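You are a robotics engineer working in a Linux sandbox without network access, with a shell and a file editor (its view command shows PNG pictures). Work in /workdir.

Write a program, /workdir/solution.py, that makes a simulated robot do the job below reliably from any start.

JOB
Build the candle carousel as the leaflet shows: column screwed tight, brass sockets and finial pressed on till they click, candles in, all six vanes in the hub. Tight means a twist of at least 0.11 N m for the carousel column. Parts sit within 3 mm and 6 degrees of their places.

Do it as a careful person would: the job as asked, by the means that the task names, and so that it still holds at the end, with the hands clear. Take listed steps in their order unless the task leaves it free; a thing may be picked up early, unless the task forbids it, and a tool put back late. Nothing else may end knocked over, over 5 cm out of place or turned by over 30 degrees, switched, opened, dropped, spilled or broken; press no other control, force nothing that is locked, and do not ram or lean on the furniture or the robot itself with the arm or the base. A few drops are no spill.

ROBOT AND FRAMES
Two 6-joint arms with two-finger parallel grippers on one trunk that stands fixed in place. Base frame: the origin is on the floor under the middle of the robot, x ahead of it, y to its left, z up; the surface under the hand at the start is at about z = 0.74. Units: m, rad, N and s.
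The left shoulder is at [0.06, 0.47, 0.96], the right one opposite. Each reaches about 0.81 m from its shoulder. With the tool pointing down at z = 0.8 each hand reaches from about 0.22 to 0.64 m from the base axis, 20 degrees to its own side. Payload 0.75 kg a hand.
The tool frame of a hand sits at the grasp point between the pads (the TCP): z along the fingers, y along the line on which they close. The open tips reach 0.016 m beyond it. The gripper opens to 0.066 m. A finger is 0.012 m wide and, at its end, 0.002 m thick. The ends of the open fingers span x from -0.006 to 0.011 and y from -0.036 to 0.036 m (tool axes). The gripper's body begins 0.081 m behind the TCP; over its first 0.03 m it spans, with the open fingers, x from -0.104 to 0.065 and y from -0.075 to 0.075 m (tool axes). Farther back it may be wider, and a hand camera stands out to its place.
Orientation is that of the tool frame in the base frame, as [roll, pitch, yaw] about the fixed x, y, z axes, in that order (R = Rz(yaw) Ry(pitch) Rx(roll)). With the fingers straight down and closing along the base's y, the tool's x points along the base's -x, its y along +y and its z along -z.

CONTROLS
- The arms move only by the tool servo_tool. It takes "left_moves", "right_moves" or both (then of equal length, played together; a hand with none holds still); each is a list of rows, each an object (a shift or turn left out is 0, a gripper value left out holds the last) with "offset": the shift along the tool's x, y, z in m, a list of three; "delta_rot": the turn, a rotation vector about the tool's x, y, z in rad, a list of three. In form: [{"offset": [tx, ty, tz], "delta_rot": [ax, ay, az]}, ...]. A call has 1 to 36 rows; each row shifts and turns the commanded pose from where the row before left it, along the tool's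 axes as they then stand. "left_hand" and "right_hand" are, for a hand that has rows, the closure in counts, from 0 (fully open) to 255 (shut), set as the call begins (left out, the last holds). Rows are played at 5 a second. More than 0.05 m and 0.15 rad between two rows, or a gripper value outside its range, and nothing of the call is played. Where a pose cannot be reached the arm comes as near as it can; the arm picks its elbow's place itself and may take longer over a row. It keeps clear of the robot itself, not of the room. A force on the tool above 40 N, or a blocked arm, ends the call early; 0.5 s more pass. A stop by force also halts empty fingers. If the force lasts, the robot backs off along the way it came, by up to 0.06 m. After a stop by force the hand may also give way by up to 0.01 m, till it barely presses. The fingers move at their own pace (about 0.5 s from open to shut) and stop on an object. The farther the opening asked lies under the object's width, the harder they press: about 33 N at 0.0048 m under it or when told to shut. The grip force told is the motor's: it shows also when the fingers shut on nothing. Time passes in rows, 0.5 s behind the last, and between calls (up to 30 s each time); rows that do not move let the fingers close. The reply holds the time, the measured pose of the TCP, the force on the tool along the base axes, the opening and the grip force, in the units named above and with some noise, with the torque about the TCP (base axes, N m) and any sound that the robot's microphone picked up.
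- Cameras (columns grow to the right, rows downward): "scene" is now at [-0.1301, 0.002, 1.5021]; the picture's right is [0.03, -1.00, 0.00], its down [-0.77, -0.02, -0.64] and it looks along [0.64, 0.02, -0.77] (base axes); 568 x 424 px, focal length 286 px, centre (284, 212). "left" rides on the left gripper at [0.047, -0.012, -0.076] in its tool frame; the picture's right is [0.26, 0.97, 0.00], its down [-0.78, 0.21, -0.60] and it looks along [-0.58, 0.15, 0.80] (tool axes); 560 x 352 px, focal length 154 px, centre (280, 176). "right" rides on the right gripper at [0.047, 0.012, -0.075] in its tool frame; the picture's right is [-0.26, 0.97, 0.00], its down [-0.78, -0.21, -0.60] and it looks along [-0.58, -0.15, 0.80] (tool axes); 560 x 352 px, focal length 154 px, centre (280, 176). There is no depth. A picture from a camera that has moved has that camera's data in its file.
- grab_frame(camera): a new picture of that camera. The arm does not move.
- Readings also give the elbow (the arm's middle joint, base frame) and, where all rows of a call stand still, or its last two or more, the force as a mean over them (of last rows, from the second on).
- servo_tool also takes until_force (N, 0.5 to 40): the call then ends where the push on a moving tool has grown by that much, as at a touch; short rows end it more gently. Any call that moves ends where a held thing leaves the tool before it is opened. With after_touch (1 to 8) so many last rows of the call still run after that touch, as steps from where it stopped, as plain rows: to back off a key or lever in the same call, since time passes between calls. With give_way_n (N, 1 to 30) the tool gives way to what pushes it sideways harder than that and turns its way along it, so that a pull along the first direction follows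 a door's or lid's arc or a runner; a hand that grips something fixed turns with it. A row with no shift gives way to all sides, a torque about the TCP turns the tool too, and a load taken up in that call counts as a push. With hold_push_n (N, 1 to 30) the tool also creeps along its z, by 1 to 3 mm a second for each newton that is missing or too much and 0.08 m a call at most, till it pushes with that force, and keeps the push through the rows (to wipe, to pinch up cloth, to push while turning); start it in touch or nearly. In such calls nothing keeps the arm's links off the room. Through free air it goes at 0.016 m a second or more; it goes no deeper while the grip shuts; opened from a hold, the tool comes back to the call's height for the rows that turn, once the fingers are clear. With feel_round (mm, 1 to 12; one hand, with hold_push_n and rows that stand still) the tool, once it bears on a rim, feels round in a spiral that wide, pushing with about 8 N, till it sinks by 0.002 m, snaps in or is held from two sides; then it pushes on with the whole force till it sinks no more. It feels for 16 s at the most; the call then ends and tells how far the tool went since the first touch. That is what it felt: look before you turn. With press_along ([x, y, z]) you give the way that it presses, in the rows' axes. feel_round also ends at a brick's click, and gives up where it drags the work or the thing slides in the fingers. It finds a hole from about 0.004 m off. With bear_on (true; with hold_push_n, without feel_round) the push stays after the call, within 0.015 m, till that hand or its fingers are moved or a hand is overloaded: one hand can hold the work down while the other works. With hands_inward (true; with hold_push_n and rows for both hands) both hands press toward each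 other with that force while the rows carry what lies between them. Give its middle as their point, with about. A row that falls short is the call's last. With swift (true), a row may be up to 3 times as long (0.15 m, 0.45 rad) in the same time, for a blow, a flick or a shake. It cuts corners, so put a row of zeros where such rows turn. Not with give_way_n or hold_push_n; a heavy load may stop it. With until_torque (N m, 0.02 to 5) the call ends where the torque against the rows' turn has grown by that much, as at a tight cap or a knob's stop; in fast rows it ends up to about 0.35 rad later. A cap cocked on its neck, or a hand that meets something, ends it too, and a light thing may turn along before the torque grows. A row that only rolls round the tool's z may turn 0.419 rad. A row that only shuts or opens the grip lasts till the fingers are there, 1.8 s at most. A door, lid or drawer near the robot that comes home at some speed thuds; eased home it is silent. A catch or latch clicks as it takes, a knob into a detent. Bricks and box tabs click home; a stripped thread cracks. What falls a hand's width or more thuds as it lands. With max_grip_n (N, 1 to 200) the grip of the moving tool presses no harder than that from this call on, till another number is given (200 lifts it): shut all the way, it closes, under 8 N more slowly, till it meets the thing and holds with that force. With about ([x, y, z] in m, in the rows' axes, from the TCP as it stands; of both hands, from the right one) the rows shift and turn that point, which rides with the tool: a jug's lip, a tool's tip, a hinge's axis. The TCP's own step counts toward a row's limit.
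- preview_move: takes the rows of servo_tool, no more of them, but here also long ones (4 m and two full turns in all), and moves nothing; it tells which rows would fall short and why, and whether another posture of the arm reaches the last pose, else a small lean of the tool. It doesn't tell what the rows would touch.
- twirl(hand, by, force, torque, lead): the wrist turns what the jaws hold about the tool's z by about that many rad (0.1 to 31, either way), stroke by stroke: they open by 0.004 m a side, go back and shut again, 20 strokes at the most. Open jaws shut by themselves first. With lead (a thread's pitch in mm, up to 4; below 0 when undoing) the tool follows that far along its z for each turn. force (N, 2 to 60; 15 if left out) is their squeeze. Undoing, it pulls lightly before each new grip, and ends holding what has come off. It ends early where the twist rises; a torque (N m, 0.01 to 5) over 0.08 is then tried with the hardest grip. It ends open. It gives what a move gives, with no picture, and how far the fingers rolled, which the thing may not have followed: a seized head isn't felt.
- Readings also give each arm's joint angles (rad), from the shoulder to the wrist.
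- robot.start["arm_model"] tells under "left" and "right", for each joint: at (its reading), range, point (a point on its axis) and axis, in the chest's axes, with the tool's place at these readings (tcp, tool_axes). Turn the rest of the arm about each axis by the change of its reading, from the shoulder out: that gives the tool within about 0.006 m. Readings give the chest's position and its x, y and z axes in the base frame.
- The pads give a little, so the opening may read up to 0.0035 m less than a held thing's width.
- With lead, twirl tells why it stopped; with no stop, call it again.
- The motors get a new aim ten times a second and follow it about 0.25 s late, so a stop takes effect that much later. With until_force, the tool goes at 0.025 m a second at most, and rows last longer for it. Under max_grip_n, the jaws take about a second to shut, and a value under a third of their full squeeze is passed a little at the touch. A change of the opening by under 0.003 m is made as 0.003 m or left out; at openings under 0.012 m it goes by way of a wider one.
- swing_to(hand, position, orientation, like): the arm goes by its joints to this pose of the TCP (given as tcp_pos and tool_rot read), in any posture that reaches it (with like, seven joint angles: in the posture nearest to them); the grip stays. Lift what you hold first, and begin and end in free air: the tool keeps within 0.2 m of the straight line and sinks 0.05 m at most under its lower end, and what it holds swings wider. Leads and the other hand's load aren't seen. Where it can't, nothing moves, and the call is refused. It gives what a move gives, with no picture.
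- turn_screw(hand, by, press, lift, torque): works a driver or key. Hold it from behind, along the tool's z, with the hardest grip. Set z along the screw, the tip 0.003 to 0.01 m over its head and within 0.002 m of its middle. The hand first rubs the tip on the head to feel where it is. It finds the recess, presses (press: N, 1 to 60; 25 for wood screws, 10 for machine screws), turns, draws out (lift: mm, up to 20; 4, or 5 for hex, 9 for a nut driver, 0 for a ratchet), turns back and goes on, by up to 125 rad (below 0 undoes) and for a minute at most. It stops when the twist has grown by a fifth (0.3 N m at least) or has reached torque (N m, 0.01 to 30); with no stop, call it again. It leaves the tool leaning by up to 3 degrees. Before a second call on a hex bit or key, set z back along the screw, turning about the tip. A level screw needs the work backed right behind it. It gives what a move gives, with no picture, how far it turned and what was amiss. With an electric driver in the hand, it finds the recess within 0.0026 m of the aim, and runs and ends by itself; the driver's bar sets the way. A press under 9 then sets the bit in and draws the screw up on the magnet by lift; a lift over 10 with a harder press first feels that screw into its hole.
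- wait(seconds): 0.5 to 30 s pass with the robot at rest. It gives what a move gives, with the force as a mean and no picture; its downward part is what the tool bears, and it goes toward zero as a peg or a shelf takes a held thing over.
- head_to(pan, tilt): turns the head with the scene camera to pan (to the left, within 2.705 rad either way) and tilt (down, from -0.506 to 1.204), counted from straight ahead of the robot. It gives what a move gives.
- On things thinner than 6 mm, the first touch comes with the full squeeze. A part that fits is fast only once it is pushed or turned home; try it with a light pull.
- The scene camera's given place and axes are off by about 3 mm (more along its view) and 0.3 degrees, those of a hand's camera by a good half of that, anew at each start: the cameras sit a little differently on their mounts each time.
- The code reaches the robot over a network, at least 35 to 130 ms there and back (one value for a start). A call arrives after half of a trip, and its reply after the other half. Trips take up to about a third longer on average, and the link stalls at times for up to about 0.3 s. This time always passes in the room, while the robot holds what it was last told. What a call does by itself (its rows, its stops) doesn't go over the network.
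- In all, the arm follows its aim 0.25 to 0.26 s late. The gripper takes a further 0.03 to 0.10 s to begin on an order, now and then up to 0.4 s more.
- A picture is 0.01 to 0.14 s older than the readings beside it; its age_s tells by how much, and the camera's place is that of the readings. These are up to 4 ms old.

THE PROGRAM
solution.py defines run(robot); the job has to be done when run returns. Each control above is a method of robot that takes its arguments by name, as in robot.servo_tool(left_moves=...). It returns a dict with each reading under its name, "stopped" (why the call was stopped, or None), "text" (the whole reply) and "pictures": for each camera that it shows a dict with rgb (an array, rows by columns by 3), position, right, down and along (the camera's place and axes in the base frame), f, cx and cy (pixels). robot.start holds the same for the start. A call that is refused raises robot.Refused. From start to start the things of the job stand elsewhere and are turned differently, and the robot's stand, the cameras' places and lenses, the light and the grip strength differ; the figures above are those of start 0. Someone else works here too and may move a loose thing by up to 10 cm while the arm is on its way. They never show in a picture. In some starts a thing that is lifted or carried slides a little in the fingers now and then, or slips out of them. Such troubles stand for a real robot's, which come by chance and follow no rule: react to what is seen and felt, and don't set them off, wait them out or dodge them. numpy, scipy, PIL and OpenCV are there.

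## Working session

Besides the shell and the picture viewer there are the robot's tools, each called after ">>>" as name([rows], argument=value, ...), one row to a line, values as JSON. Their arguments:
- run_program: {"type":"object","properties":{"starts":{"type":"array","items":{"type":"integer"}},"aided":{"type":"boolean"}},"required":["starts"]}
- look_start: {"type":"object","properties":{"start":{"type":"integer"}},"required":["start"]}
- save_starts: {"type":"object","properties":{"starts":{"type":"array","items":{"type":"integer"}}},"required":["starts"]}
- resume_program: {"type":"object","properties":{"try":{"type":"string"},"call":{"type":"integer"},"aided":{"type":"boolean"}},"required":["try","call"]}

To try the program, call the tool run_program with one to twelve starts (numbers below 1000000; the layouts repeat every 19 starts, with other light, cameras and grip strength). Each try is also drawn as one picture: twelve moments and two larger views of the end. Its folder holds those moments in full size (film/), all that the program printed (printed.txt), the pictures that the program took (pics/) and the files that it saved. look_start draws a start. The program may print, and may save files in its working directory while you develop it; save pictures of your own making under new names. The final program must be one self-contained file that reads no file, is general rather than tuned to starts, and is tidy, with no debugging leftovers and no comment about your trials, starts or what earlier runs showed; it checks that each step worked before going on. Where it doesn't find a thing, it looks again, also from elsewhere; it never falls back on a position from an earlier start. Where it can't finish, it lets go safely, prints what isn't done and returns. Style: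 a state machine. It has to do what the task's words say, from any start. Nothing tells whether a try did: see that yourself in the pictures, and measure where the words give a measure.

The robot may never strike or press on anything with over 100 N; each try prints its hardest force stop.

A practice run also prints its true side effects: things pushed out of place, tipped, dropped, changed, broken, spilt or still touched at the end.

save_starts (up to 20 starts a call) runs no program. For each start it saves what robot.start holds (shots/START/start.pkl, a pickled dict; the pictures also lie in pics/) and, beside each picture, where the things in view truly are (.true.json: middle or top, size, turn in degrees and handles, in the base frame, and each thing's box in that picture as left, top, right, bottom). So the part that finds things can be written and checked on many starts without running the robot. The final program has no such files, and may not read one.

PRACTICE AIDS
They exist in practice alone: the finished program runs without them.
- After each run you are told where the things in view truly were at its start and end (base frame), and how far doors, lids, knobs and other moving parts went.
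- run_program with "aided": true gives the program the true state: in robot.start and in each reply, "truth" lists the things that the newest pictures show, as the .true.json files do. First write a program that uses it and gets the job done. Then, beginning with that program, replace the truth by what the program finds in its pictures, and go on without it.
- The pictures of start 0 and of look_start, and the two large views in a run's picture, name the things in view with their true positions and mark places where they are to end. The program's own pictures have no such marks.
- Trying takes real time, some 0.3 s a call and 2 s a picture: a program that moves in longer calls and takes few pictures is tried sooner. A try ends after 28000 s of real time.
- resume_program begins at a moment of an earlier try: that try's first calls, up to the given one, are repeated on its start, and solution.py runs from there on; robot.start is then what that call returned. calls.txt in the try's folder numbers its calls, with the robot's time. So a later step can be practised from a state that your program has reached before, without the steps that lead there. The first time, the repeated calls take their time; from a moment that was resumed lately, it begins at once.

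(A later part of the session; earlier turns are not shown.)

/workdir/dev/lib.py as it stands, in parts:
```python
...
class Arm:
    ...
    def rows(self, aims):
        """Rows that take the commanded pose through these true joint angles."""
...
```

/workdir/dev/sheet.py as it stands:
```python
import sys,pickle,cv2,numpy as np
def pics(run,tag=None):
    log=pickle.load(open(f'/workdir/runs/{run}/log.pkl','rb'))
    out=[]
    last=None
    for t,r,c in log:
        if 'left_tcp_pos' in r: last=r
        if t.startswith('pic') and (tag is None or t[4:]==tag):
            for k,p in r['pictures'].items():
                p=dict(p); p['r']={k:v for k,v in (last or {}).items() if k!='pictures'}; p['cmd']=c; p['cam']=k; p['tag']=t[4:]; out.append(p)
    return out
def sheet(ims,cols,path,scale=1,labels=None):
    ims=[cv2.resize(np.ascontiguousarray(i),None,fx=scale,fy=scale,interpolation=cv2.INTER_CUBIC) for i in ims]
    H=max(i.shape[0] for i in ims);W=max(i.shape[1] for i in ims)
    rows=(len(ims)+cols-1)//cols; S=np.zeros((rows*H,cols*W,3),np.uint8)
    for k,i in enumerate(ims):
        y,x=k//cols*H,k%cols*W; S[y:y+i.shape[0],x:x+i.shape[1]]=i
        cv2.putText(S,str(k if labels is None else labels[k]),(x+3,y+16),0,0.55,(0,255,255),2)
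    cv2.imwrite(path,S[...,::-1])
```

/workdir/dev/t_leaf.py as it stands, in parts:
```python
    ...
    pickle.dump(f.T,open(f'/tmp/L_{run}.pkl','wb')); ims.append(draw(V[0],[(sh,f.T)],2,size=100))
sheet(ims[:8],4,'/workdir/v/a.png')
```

>>> run_program(starts=[3,8])

```text
start 3: the program ran to its end; ended at 194 s after 112 calls; force stops 1, the hardest at 40 N; side effects: cc foot is still touched; picture: runs/028_start3/film.png
truly, at the start (base frame, m): carousel foot middle [0.548, 0.017, 0.766], turned -89.0 degrees; chime candle middle [0.392, -0.315, 0.79], turned -89.0 degrees; chime candle middle [0.462, -0.314, 0.79], turned -89.0 degrees; chime candle middle [0.532, -0.313, 0.79], turned -89.0 degrees; chime candle middle [0.602, -0.312, 0.79], turned -89.0 degrees; fan hub middle [0.41, -0.368, 0.761], turned 177.0 degrees; fan vane middle [0.335, 0.435, 0.748], turned -126.0 degrees; fan vane middle [0.405, 0.261, 0.764], turned 1.0 degrees; fan vane middle [0.406, 0.185, 0.764], turned 1.0 degrees; fan vane middle [0.546, 0.379, 0.753], turned -64.0 degrees; fan vane middle [0.56, 0.263, 0.764], turned 1.0 degrees; fan vane middle [0.561, 0.188, 0.764], turned 1.0 degrees; carousel column middle [0.592, -0.177, 0.764], turned 3.0 degrees; candle socket middle [0.394, -0.19, 0.763], turned -93.0 degrees; candle socket middle [0.323, -0.214, 0.755], turned -133.0 degrees; candle socket middle [0.543, -0.353, 0.763], turned -78.0 degrees
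truly, at the end (base frame, m): carousel foot middle [0.499, 0.022, 0.766], turned -92.0 degrees; chime candle middle [0.532, -0.313, 0.79], turned -89.0 degrees; chime candle middle [0.602, -0.312, 0.79], turned -89.0 degrees; fan vane middle [0.335, 0.435, 0.748], turned -126.0 degrees; fan vane middle [0.405, 0.261, 0.764], turned 1.0 degrees; fan vane middle [0.406, 0.185, 0.764], turned 1.0 degrees; fan vane middle [0.546, 0.379, 0.753], turned -64.0 degrees; fan vane middle [0.56, 0.263, 0.764], turned 1.0 degrees; fan vane middle [0.561, 0.188, 0.764], turned 1.0 degrees; carousel column middle [0.592, -0.177, 0.765], turned 3.0 degrees; candle socket middle [0.38, -0.025, 0.763], turned -90.0 degrees; candle socket middle [0.324, -0.213, 0.755], turned -136.0 degrees; candle socket middle [0.64, -0.203, 0.763], turned -89.0 degrees; brass finial middle [0.35, -0.372, 0.759], turned 142.0 degrees; candle carousel work board middle [0.493, 0.017, 0.753], turned -89.0 degrees; candle carousel leaflet middle [0.8, -0.025, 0.873], turned -98.0 degrees
set_down: stopped in row 4 (right hand): the force on the tool passed its limit at 40 N (the readings are from after the stop); the commanded pose is now the measured one
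set_down: stopped in row 4 (right hand): the arm was blocked; the commanded pose is now the measured one
set_down: stopped in row 4 (right hand): the arm was blocked; the commanded pose is now the measured one
stopped at 112
calls 112 215s cpu 61s

start 8: the program ran to its end; ended at 1269 s after 827 calls; force stops 0; side effects: cc cup0 is still touched; picture: runs/028_start8/film.png
truly, at the start (base frame, m): carousel foot middle [0.559, 0.143, 0.766], turned -90.0 degrees; chime candle middle [0.396, -0.186, 0.79], turned -90.0 degrees; chime candle middle [0.466, -0.186, 0.79], turned -90.0 degrees; chime candle middle [0.536, -0.187, 0.79], turned -90.0 degrees; chime candle middle [0.606, -0.187, 0.79], turned -90.0 degrees; fan hub middle [0.401, -0.003, 0.761], turned -65.0 degrees; fan vane middle [0.349, 0.491, 0.751], turned 43.0 degrees; fan vane middle [0.42, 0.389, 0.764], turned 0.0 degrees; fan vane middle [0.31, 0.251, 0.746], turned -97.0 degrees; fan vane middle [0.576, 0.463, 0.764], turned 0.0 degrees; fan vane middle [0.575, 0.388, 0.764], turned 0.0 degrees; fan vane middle [0.575, 0.313, 0.764], turned 0.0 degrees; carousel column middle [0.549, -0.348, 0.754], turned -81.0 degrees; candle socket middle [0.512, -0.017, 0.763], turned -48.0 degrees; candle socket middle [0.605, -0.148, 0.763], turned 99.0 degrees; candle socket middle [0.4, -0.297, 0.753], turned 122.0 degrees
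truly, at the end (base frame, m): carousel foot middle [0.361, 0.234, 0.826], turned -16.0 degrees; chime candle middle [0.396, -0.185, 0.79], turned -90.0 degrees; chime candle middle [0.466, -0.186, 0.79], turned -90.0 degrees; chime candle middle [0.536, -0.186, 0.79], turned -90.0 degrees; chime candle middle [0.606, -0.187, 0.79], turned -90.0 degrees; fan hub middle [0.401, -0.002, 0.761], turned -65.0 degrees; fan vane middle [0.349, 0.492, 0.751], turned 43.0 degrees; fan vane middle [0.42, 0.389, 0.764], turned 0.0 degrees; fan vane middle [0.31, 0.251, 0.746], turned -97.0 degrees; fan vane middle [0.576, 0.463, 0.764], turned 0.0 degrees; fan vane middle [0.575, 0.388, 0.764], turned 0.0 degrees; fan vane middle [0.575, 0.313, 0.764], turned 0.0 degrees; carousel column middle [0.332, 0.156, 0.783], turned -92.0 degrees; candle socket middle [0.246, 0.656, 1.041], turned 117.0 degrees; candle socket middle [0.605, -0.148, 0.763], turned 99.0 degrees; candle socket middle [0.4, -0.297, 0.753], turned 122.0 degrees
grasp: the fingers did not close on the socket as meant
grasp: the fingers did not close on the socket as meant
Not done: socket, socket, socket, socket, candle, candle, candle, candle, hub, vane, vane, vane, vane, vane, vane, finial
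calls 827 1847s cpu 119s
```

```bash
cd /workdir/runs; cut -c1-200 028_start3/log.txt; echo; head -95 028_start8/log.txt | cut -c1-170
```

```text
0 == survey 0s
65 found [('hub', (1.26))] of 1
65 found [('candle', (1.26)), ('candle', (1.35)), ('candle', (1.4)), ('candle', (1.48))] of 4
65 found [('vane', (1.45)), ('vane', (1.42)), ('vane', (1.37)), ('vane', (1.44)), ('vane', (1.52)), ('vane', (1.14))] of 6
65 found [('column', (1.46))] of 1
65 found [('socket', (1.39)), ('socket', (1.42)), ('socket', (1.19)), ('finial', (1.37)), ('socket', (1.3))] of 5
65 == choose 121s
65 == choose_site 121s
65 site [-55. -180.  0.] [(0.744), (0.497)]
65 == choose 121s
65 == clear_site 121s
65 plan socket aside 3.3 w19.7 R0@[-102 -205]t0(0.0) R0@[-96 -35]t0(0.0) R0@[-96 -35]t0(0.0) R0(0.4)
65 == approach socket 123s
71 refit socket [(1.53), (1.53)] d[-0.1 0.9 -0.4] r[0. -0.5 0. ]
71 plan socket aside 2.4 w19.7 R0@[-102 -204]t0(-1.0) R0@[-107 -40]t0(0.0) R0@[-107 -40]t0(0.0) R0(0.4)
71 == grasp socket 142s
75 close 0.66 0.56 d[0.1 -0.1 -0.1] r[-0.2 -0.3 0. ]
80 shut [-0.1 0.2 -0.1] width 18.3 19.7
82 held 0.61 80 d[-0.6 0.  0.4] r[0. -0.7 -0. ] w 18.3
82 == set_down socket 156s
84 held 0.67 80 d[-0.1 0.  0.1] r[-0. -0.4 -0. ] w 18.3
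87 down [-4.  1. -2.1]
90 == choose socket 166s
90 == clear_site socket 166s
90 plan foot 2.1 w8.0 R45@[55 0]t0(0.6) R45(0.7)
90 == approach foot 167s
96 built foot 0.59 205 d[0.9 -0.3 -0.5] r[-0.2 0. -0.3]
96 plan foot 1.1 w8.0 R45@[56 0]t0(-0.4) R45(0.7)
96 == grasp foot 172s
100 close 0.61 0.67 d[-0.  0.2 0. ] r[-0.2 0.1 0.1]
103 shut [0.6 -0.6 -0.5] width 6.9 8.0
105 held 0.62 53 d[-0.2 0.1 0.1] r[-0.2 -0.9 0.2] w 6.9
105 == set_down foot 189s
106   [106 servo_tool t=187.0] stops so far: 1, the hardest at 40 N | stopped in row 4 (right hand): the force on the tool passed its limit at 40 N (the readings are from after the stop); the commande
106 == recover foot 193s
107   [107 swing_to t=187.9] stops so far: 1, the hardest at 40 N
108   [108 servo_tool t=188.8] stops so far: 1, the hardest at 40 N
108 == set_down foot 199s
109   [109 servo_tool t=190.3] stops so far: 2, the hardest at 40 N | stopped in row 4 (right hand): the arm was blocked; the commanded pose is now the measured one
109 == recover foot 204s
110   [110 swing_to t=191.1] stops so far: 2, the hardest at 40 N
111   [111 servo_tool t=192.0] stops so far: 2, the hardest at 40 N
111 == set_down foot 210s
112   [112 servo_tool t=193.7] stops so far: 3, the hardest at 40 N | stopped in row 4 (right hand): the arm was blocked; the commanded pose is now the measured one
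112 == recover foot 215s

0 == survey 0s
65 found [('hub', (1.42))] of 1
65 found [('candle', (1.18)), ('candle', (1.16)), ('candle', (1.15)), ('candle', (1.38))] of 4
65 found [('vane', (1.15)), ('vane', (1.28)), ('vane', (1.27)), ('vane', (1.47)), ('vane', (1.26)), ('vane', (1.1))] of 6
65 found [('column', (1.11))] of 1
65 found [('socket', (1.34)), ('socket', (1.31)), ('socket', (1.2)), ('socket', (1.25)), ('finial', (1.28))] of 5
65 == choose 142s
65 == choose_site 142s
65 site [-55. 10.  0.] [(0.5), (0.73)]
65 == choose 142s
65 == clear_site 142s
65 plan foot 0.2 w8.0 L15@[55 0]t0(0.1) L15(0.1)
65 == approach foot 142s
73 built foot 0.62 166 d[-1. -0.5 0.1] r[-0. 0. 0.]
73 plan foot -0.8 w8.0 L15@[54 0]t0(-0.9) L15(0.1)
73 == grasp foot 164s
77 close 0.61 0.66 d[-0.1 0.2 -0.1] r[-0. -0. -0.1]
79 shut [0. 0.4 0.8] width 7.0 8.0
81 held 0.46 49 d[-0.4 -0.1 -0.2] r[0.2 -1.3 -0.1] w 7.0
81 == set_down foot 177s
83 held 0.7 52 d[-0.1 -0.1 0.2] r[0.1 -0.2 -0. ] w 7.0
88 down [-3.  2.8 -0.5]
91 == choose foot 195s
91 plan column 2.0 w22.0 R31@[-40 -506]t91(0.4) R60(1.2)
91 == approach column 195s
99 refit column [(1.17), (1.15)] d[-0.3 -0.3 -0.7] r[0.1 -0.4 0.2]
99 plan column 1.0 w22.0 R31@[-40 -506]t91(-0.7) R60(1.2)
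99 == grasp column 204s
103 close 0.55 0.47 d[-0.  0.1 0.1] r[-0.  0.1 -0.1]
106 shut [0.5 -0.5 0.5] width 20.6 22.0
108 held 0.43 94 d[0.8 0.1 -0.2] r[-0.  0.7 0.1] w 20.6
108 == mount column 212s
114 held 0.47 94 d[-0.1 0.1 0.3] r[-0. 0. 0.] w 20.6
114 built foot 0.51 132 d[1. -1.2 -0.2] r[-0.  0.2 0.3]
128 peck [0. 0.] [0.6 -1.2 4.9] tool [0.6 -0.7 -1. ]
130 sunk 4.6 [-6.78 -8.92 6.17]
133 == check column 255s
137 check column 0.53 170 d[2.3 1.4 0.4] r[0.3 0.2 -0. ]
137 == choose column 258s
137 == screw column 258s
145 column 0.56 d[2. 3.5 5. ] r[0.3 -0.3 -0. ]
177 stroke 0 136.0 [0.8 -0.6] [-0.02 0.02 0.02 0.04 0.02 0.02 0.04 0.02 0.06 0.  0.  0.05 0.04]
210 stroke 1 134.9 [1.2 -0.8] [0.01 0.02 0.04 0.02 0.04 0.06 0.08 0.06 0.06 0.06 -0.  0.04 0.02]
243 stroke 2 133.5 [1. -0.7] [0.  0.04 0.03 0.04 0.04 0.04 0.06 0.06 0.04 0.05 0.06 0.04 0.04]
277 stroke 3 131.7 [2.1 -0.7] [0.01 0.04 0.03 0.04 0.04 0.07 0.07 0.07 0.02 0.07 0.06 0.02 0.04]
307 stroke 4 130.2 [2.3 -0.5] [0.02 0.04 0.02 0.04 0.07 0.04 0.05 0.08 0.06 0.04 0.16 0.18 0.18]
309 rise 0.13833333333333334
310 == choose column 768s
310 plan socket 1.6 w19.7 L30@[10 -161]t0(0.3) L30(0.3)
310 == approach socket 768s
316 refit socket [(1.46), (1.47)] d[-0.5 -0.7 -0.7] r[0.1 -0.7 0. ]
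316 plan socket 0.6 w19.7 L30@[10 -161]t0(-0.7) L30(0.3)
316 == grasp socket 775s
320 close 0.65 0.61 d[0.1 0. 0. ] r[0. -0.3 0. ]
322 shut [-0.7 -0.5 -0.1] width 18.5 19.7
324 held 0.59 71 d[0.2 -0.  0.7] r[0.  0.2 -0. ] w 18.5
324 == mount socket 786s
330 held 0.55 71 d[0.2 -0. -0.1] r[-0.  0.2 0. ] w 18.5
330 built foot 0.61 158 d[1.7 -1.2 -0.5] r[0. -0.1 -0.9]
344 peck [0. 0.] [0.9 1.1 6.1] tool [0.9 0.9 -0.6]
345 press 5 [-0.1 0.2 4.6] [-2.65 0.53 6.66] 
346 press 11 [0. 0.2 3.7] [2.73 -2.17 10.44] 
347 press 17 [-0.4 1.5 1.9] [4.79 -2.59 14.78] 
348 press 22 [-0.1 2.1 1.2] [4.8 -2.36 20.14] 
349 press 27 [-0.4 2.5 0.3] [6.17 -2.98 21.36] 
350 press 32 [-0.4 2.8 0. ] [5.99 -3.74 23.65] 
363 peck [-0.2 -0.2] [-0.7 1.5 0.6] tool [1.2 -0.7 -0.8]
364 press 5 [0.2 0.1 0.5] [-0.63 0.15 6.9 ] 
365 press 11 [0. 0.2 0.4] [-1.32 -0.57 11.77] 
366 press 17 [0.1 0.3 0.3] [2.09 -2.34 16.23] 
367 press 22 [0.2 0.4 0.1] [3.18 -2.48 21.62] 
368 press 27 [-0.  0.6 -0.3] [5.42 -2.75 30.04] 
369 press 32 [0.  0.6 -0.4] [6.17 -3.56 31.29] 
382 peck [0. -0.5] [-1.2 0.6 1.6] tool [0.5 -1.2 -0.3]
383 press 5 [-0.4 0.1 0.2] [-2.67 0.5  5.28] 
384 press 11 [-0.4 0.2 -0. ] [3.45 -1.42 13.76] 
385 press 17 [-0.4 0.3 -0. ] [3.95 -2.66 14.53] 
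386 press 22 [-0.4 0.4 -0.2] [6.32 -3.25 20.51] 
387 press 27 [-0.4 0.5 -0.1] [8.91 -3.89 28.58] 
388 press 32 [-0.4 0.6 -0.2] [7.16 -3.75 32.17] 
401 peck [0. -0.8] [-0.2 0.5 0.8] tool [0.4 -0.2 -0.2]
402 press 5 [-0.1 0.1 0.3] [-2.93 0.72 5.61] 
403 press 11 [-0.1 -0.1 0.4] [0.18 -0.93 11.38] 
404 press 17 [-0.  0.  0.3] [6.13 -3.57 15.29] 
405 press 22 [-0.1 0.1 0.2] [2.74 -1.91 20.51] 
406 press 27 [-0.1 0.2 0.1] [5.91 -4.08 23.1 ] 
407 press 32 [-0.1 0.3 -0.4] [6.25 -3.54 31.62] 
418 peck [0.2 -1.2] [-1.1 -1.4 0.5] tool [-1.2 -1.1 0.7]
419 press 5 [0.4 -0.1 0.2] [1.91 2.46 13.55] 
420 press 11 [0.4 -0.1 0.1] [4.27 -1.05 16.22] 
421 press 17 [0.5 0. 0.1] [3.15 -1.8 20.26] 
422 press 22 [0.4 0. -0.1] [8.76 -4.09 24.62] 
423 press 27 [0.2 0.3 -0.4] [3.94 -2.88 27.23] 
424 press 32 [0.1 0.4 -0.5] [6.19 -3.7 30.86] 
426 == mount socket 1109s
```

```bash
cd /workdir/runs; sed -n '96,400p' 028_start8/log.txt | grep -v press | cut -c1-150 | head -32; ls 028_start8/n | tr '\n' ' '; cat > ../dev/v.py <<'EOF'
import sys,cv2,glob,numpy as np
run=sys.argv[1]; rows=[]
for a in sys.argv[2:]:
    for f in sorted(glob.glob(f'/workdir/runs/{run}/n/{int(a):04d}_*.jpg')):
        im=cv2.imread(f)
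        for k in range(im.shape[1]//299):
            t=cv2.resize(im[:,k*(im.shape[1]//(im.shape[1]//299)):][:,:300],(300,300)); cv2.rectangle(t,(0,0),(130,20),(0,0,0),-1); cv2.putText(t,f.split('/')[-1][:-4],(2,15),0,.5,(0,255,255),1); rows.append(t)
rows+=[rows[0]*0]*(-len(rows)%4); cv2.imwrite('/workdir/v/a.png',np.vstack([np.hstack(rows[i:i+4]) for i in range(0,len(rows),4)]))
EOF
python3 ../dev/v.py 028_start8 330 432
```

```text
432 held 0.33 71 d[-0.6 -0.  0.6] r[-0. -0.3 0. ] w 18.5
432 built foot 0.07 150 d[-0.4 0.1 -0.1] r[0. -0. -0.2]
456 built foot 0.03 520 d[1.8 0.7 0. ] r[0.  0. -2.1]
456 == mount socket 1221s
456 == set_down socket 1221s
460 held 0.34 70 d[-1.1 0.  0.3] r[0. -0.1 -0. ] w 18.5
468 down [0.4 -1.4 -0.5]
471 == choose socket 1260s
471 plan socket 4.9 w19.7 L15@[66 23]t0(0.1) L15@[-111 -215]t0(0.2) R15@[-111 -215]t0(0.1) R15(0.7)
471 == approach socket 1261s
477 refit socket [(1.44), (1.43)] d[1.7 -3.5 -0.9] r[-0.1 -0.3 -0. ]
477 plan socket 3.6 w19.7 L15@[68 19]t0(-0.9) L15@[-120 -213]t0(0.1) R15@[-120 -213]t0(0.1) R15(0.7)
477 == grasp socket 1276s
481 close 0.65 0.71 d[0.1 -0.1 0.1] r[-0.2 -0.5 -0. ]
486 shut [0.1 -0.1 0. ] width 18.5 19.7
488 held 0.66 79 d[-0.7 -0.  0.5] r[-0. -0.1 0. ] w 18.5
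488 == set_down socket 1289s
490 held 0.64 79 d[-0.1 0.  0.4] r[-0.  0.3 0. ] w 18.5
494 down [-1.6 2. -2.1]
497 == choose socket 1310s
497 plan socket 1.1 w19.7 R15@[-122 -210]t0(0.1) R15(0.7)
497 == approach socket 1310s
505 refit socket [(1.35), (1.38)] d[0.1 0.7 -0.2] r[4.7 7.5 0. ]
505 plan socket 0.1 w19.7 R13@[-122 -209]t9(-0.9) R15(0.7)
505 == grasp socket 1320s
509 close 0.55 0.57 d[-0.1 -0.  0. ] r[0.2 0. -0. ]
513 shut [-0.5 -0.4 -0.4] width 18.5 19.7
515 held 0.54 79 d[0.1 -0.  0.1] r[0. 0.3 0. ] w 18.5
515 == mount socket 1334s
515 == set_down socket 1334s
517 held 0.49 81 d[0.6 -0. -0.1] r[0. 0.3 0. ] w 18.5
521 down [-1. -0.4 -1.5]
0073_built.jpg 0077_close.jpg 0081_held.jpg 0083_held.jpg 0099_refit.jpg 0103_close.jpg 0108_held.jpg 0114_built.jpg 0114_held.jpg 0137_check.jpg 0145_column.jpg 0316_refit.jpg 0320_close.jpg 0324_held.jpg 0330_built.jpg 0330_held.jpg 0432_built.jpg 0432_held.jpg 0456_built.jpg 0460_held.jpg 0477_refit.jpg 0481_close.jpg 0488_held.jpg 0490_held.jpg 0505_refit.jpg 0509_close.jpg 0515_held.jpg 0517_held.jpg 0530_refit.jpg 0534_close.jpg 0539_held.jpg 0546_built.jpg 0546_held.jpg 0568_built.jpg 0572_held.jpg 0586_refit.jpg 0590_close.jpg 0595_held.jpg 0597_held.jpg 0613_refit.jpg 0617_close.jpg 0633_refit.jpg 0637_close.jpg 0641_held.jpg 0647_built.jpg 0647_held.jpg 0658_built.jpg 0660_held.jpg 0673_refit.jpg 0677_close.jpg 0681_held.jpg 0687_built.jpg 0687_held.jpg 0711_built.jpg 0715_held.jpg 0729_refit.jpg 0733_close.jpg 0738_held.jpg 0740_held.jpg 0754_refit.jpg 0758_close.jpg 0763_held.jpg 0769_built.jpg 0769_held.jpg 0779_built.jpg 0781_held.jpg 0795_refit.jpg 0799_close.jpg 0815_refit.jpg 0819_close.jpg 0826_held.jpg 
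```

View /workdir/v/a.png

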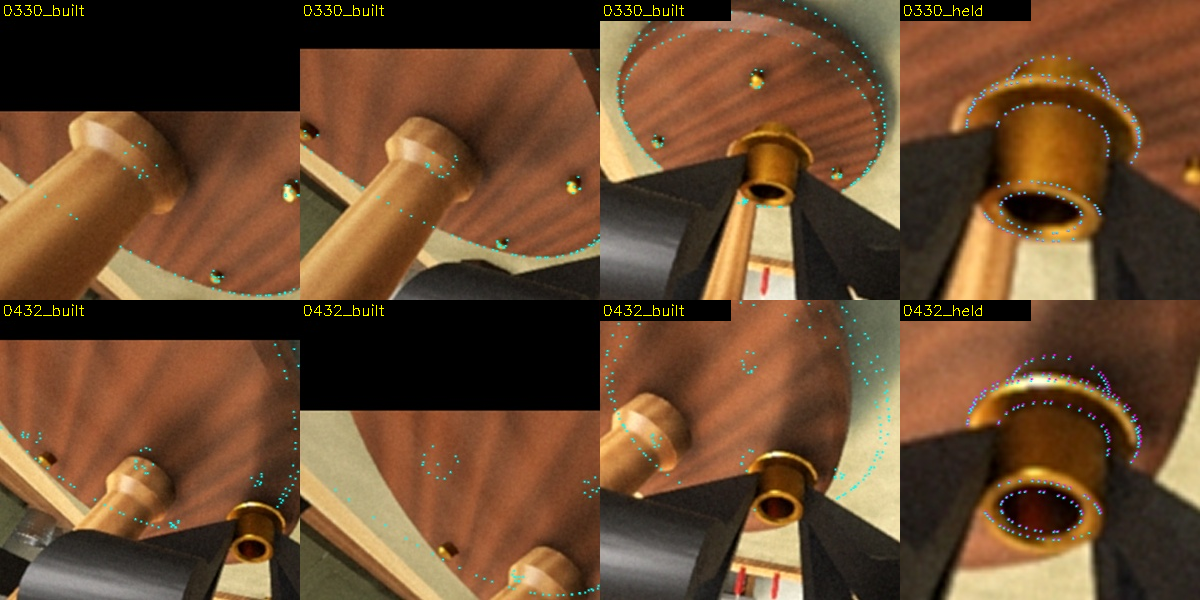

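```bash
cd /workdir; ls dev; wc -l dev/m*.py dev/hooks.py
```

```text
__pycache__
ba.py
base.py
data
dry.sh
dv.py
e1.py
e2.py
e3.py
e4.py
e5.py
e6.py
e7.py
go.sh
hooks.py
lib.py
m1_kin.py
m2_cal.py
m3_shape.py
m4_world.py
m5_parts.py
m6_arm.py
m7_way.py
m8_find.py
m9_plan.py
ma_bench.py
mb_job.py
mk.sh
mk6.py
mkcal.py
mon.sh
old
old.py
p1.py
p10.py
p2.py
p3.py
p4.py
p5.py
p6.py
p7.py
p8.py
p9.py
plot.py
rec.py
rp.py
s1.py
sheet.py
sol.sh
t1.py
t2.py
t3.py
t4.py
t5.py
t6.py
t_K.py
t_a.py
t_cal.py
t_cal2.py
t_cal3.py
t_cal4.py
t_cal5.py
t_cal6.py
t_col.py
t_col2.py
t_col3.py
t_col4.py
t_col5.py
t_det0.py
t_det1.py
t_dim1.py
t_dim2.py
t_dim3.py
t_dim4.py
t_dim5.py
t_err.py
t_fing.py
t_fit.py
t_fric.py
t_grip.py
t_ik.py
t_leaf.py
t_lev.py
t_map.py
t_mat.py
t_mount.py
t_ortho.py
t_plan.py
t_site.py
t_stat.py
t_steps.py
t_x.py
v.py
   208 dev/m1_kin.py
   179 dev/m2_cal.py
   275 dev/m3_shape.py
    44 dev/m4_world.py
   108 dev/m5_parts.py
   198 dev/m6_arm.py
   133 dev/m7_way.py
   296 dev/m8_find.py
   188 dev/m9_plan.py
   143 dev/ma_bench.py
   425 dev/mb_job.py
    12 dev/mk6.py
     9 dev/mkcal.py
    70 dev/hooks.py
  2288 total
```

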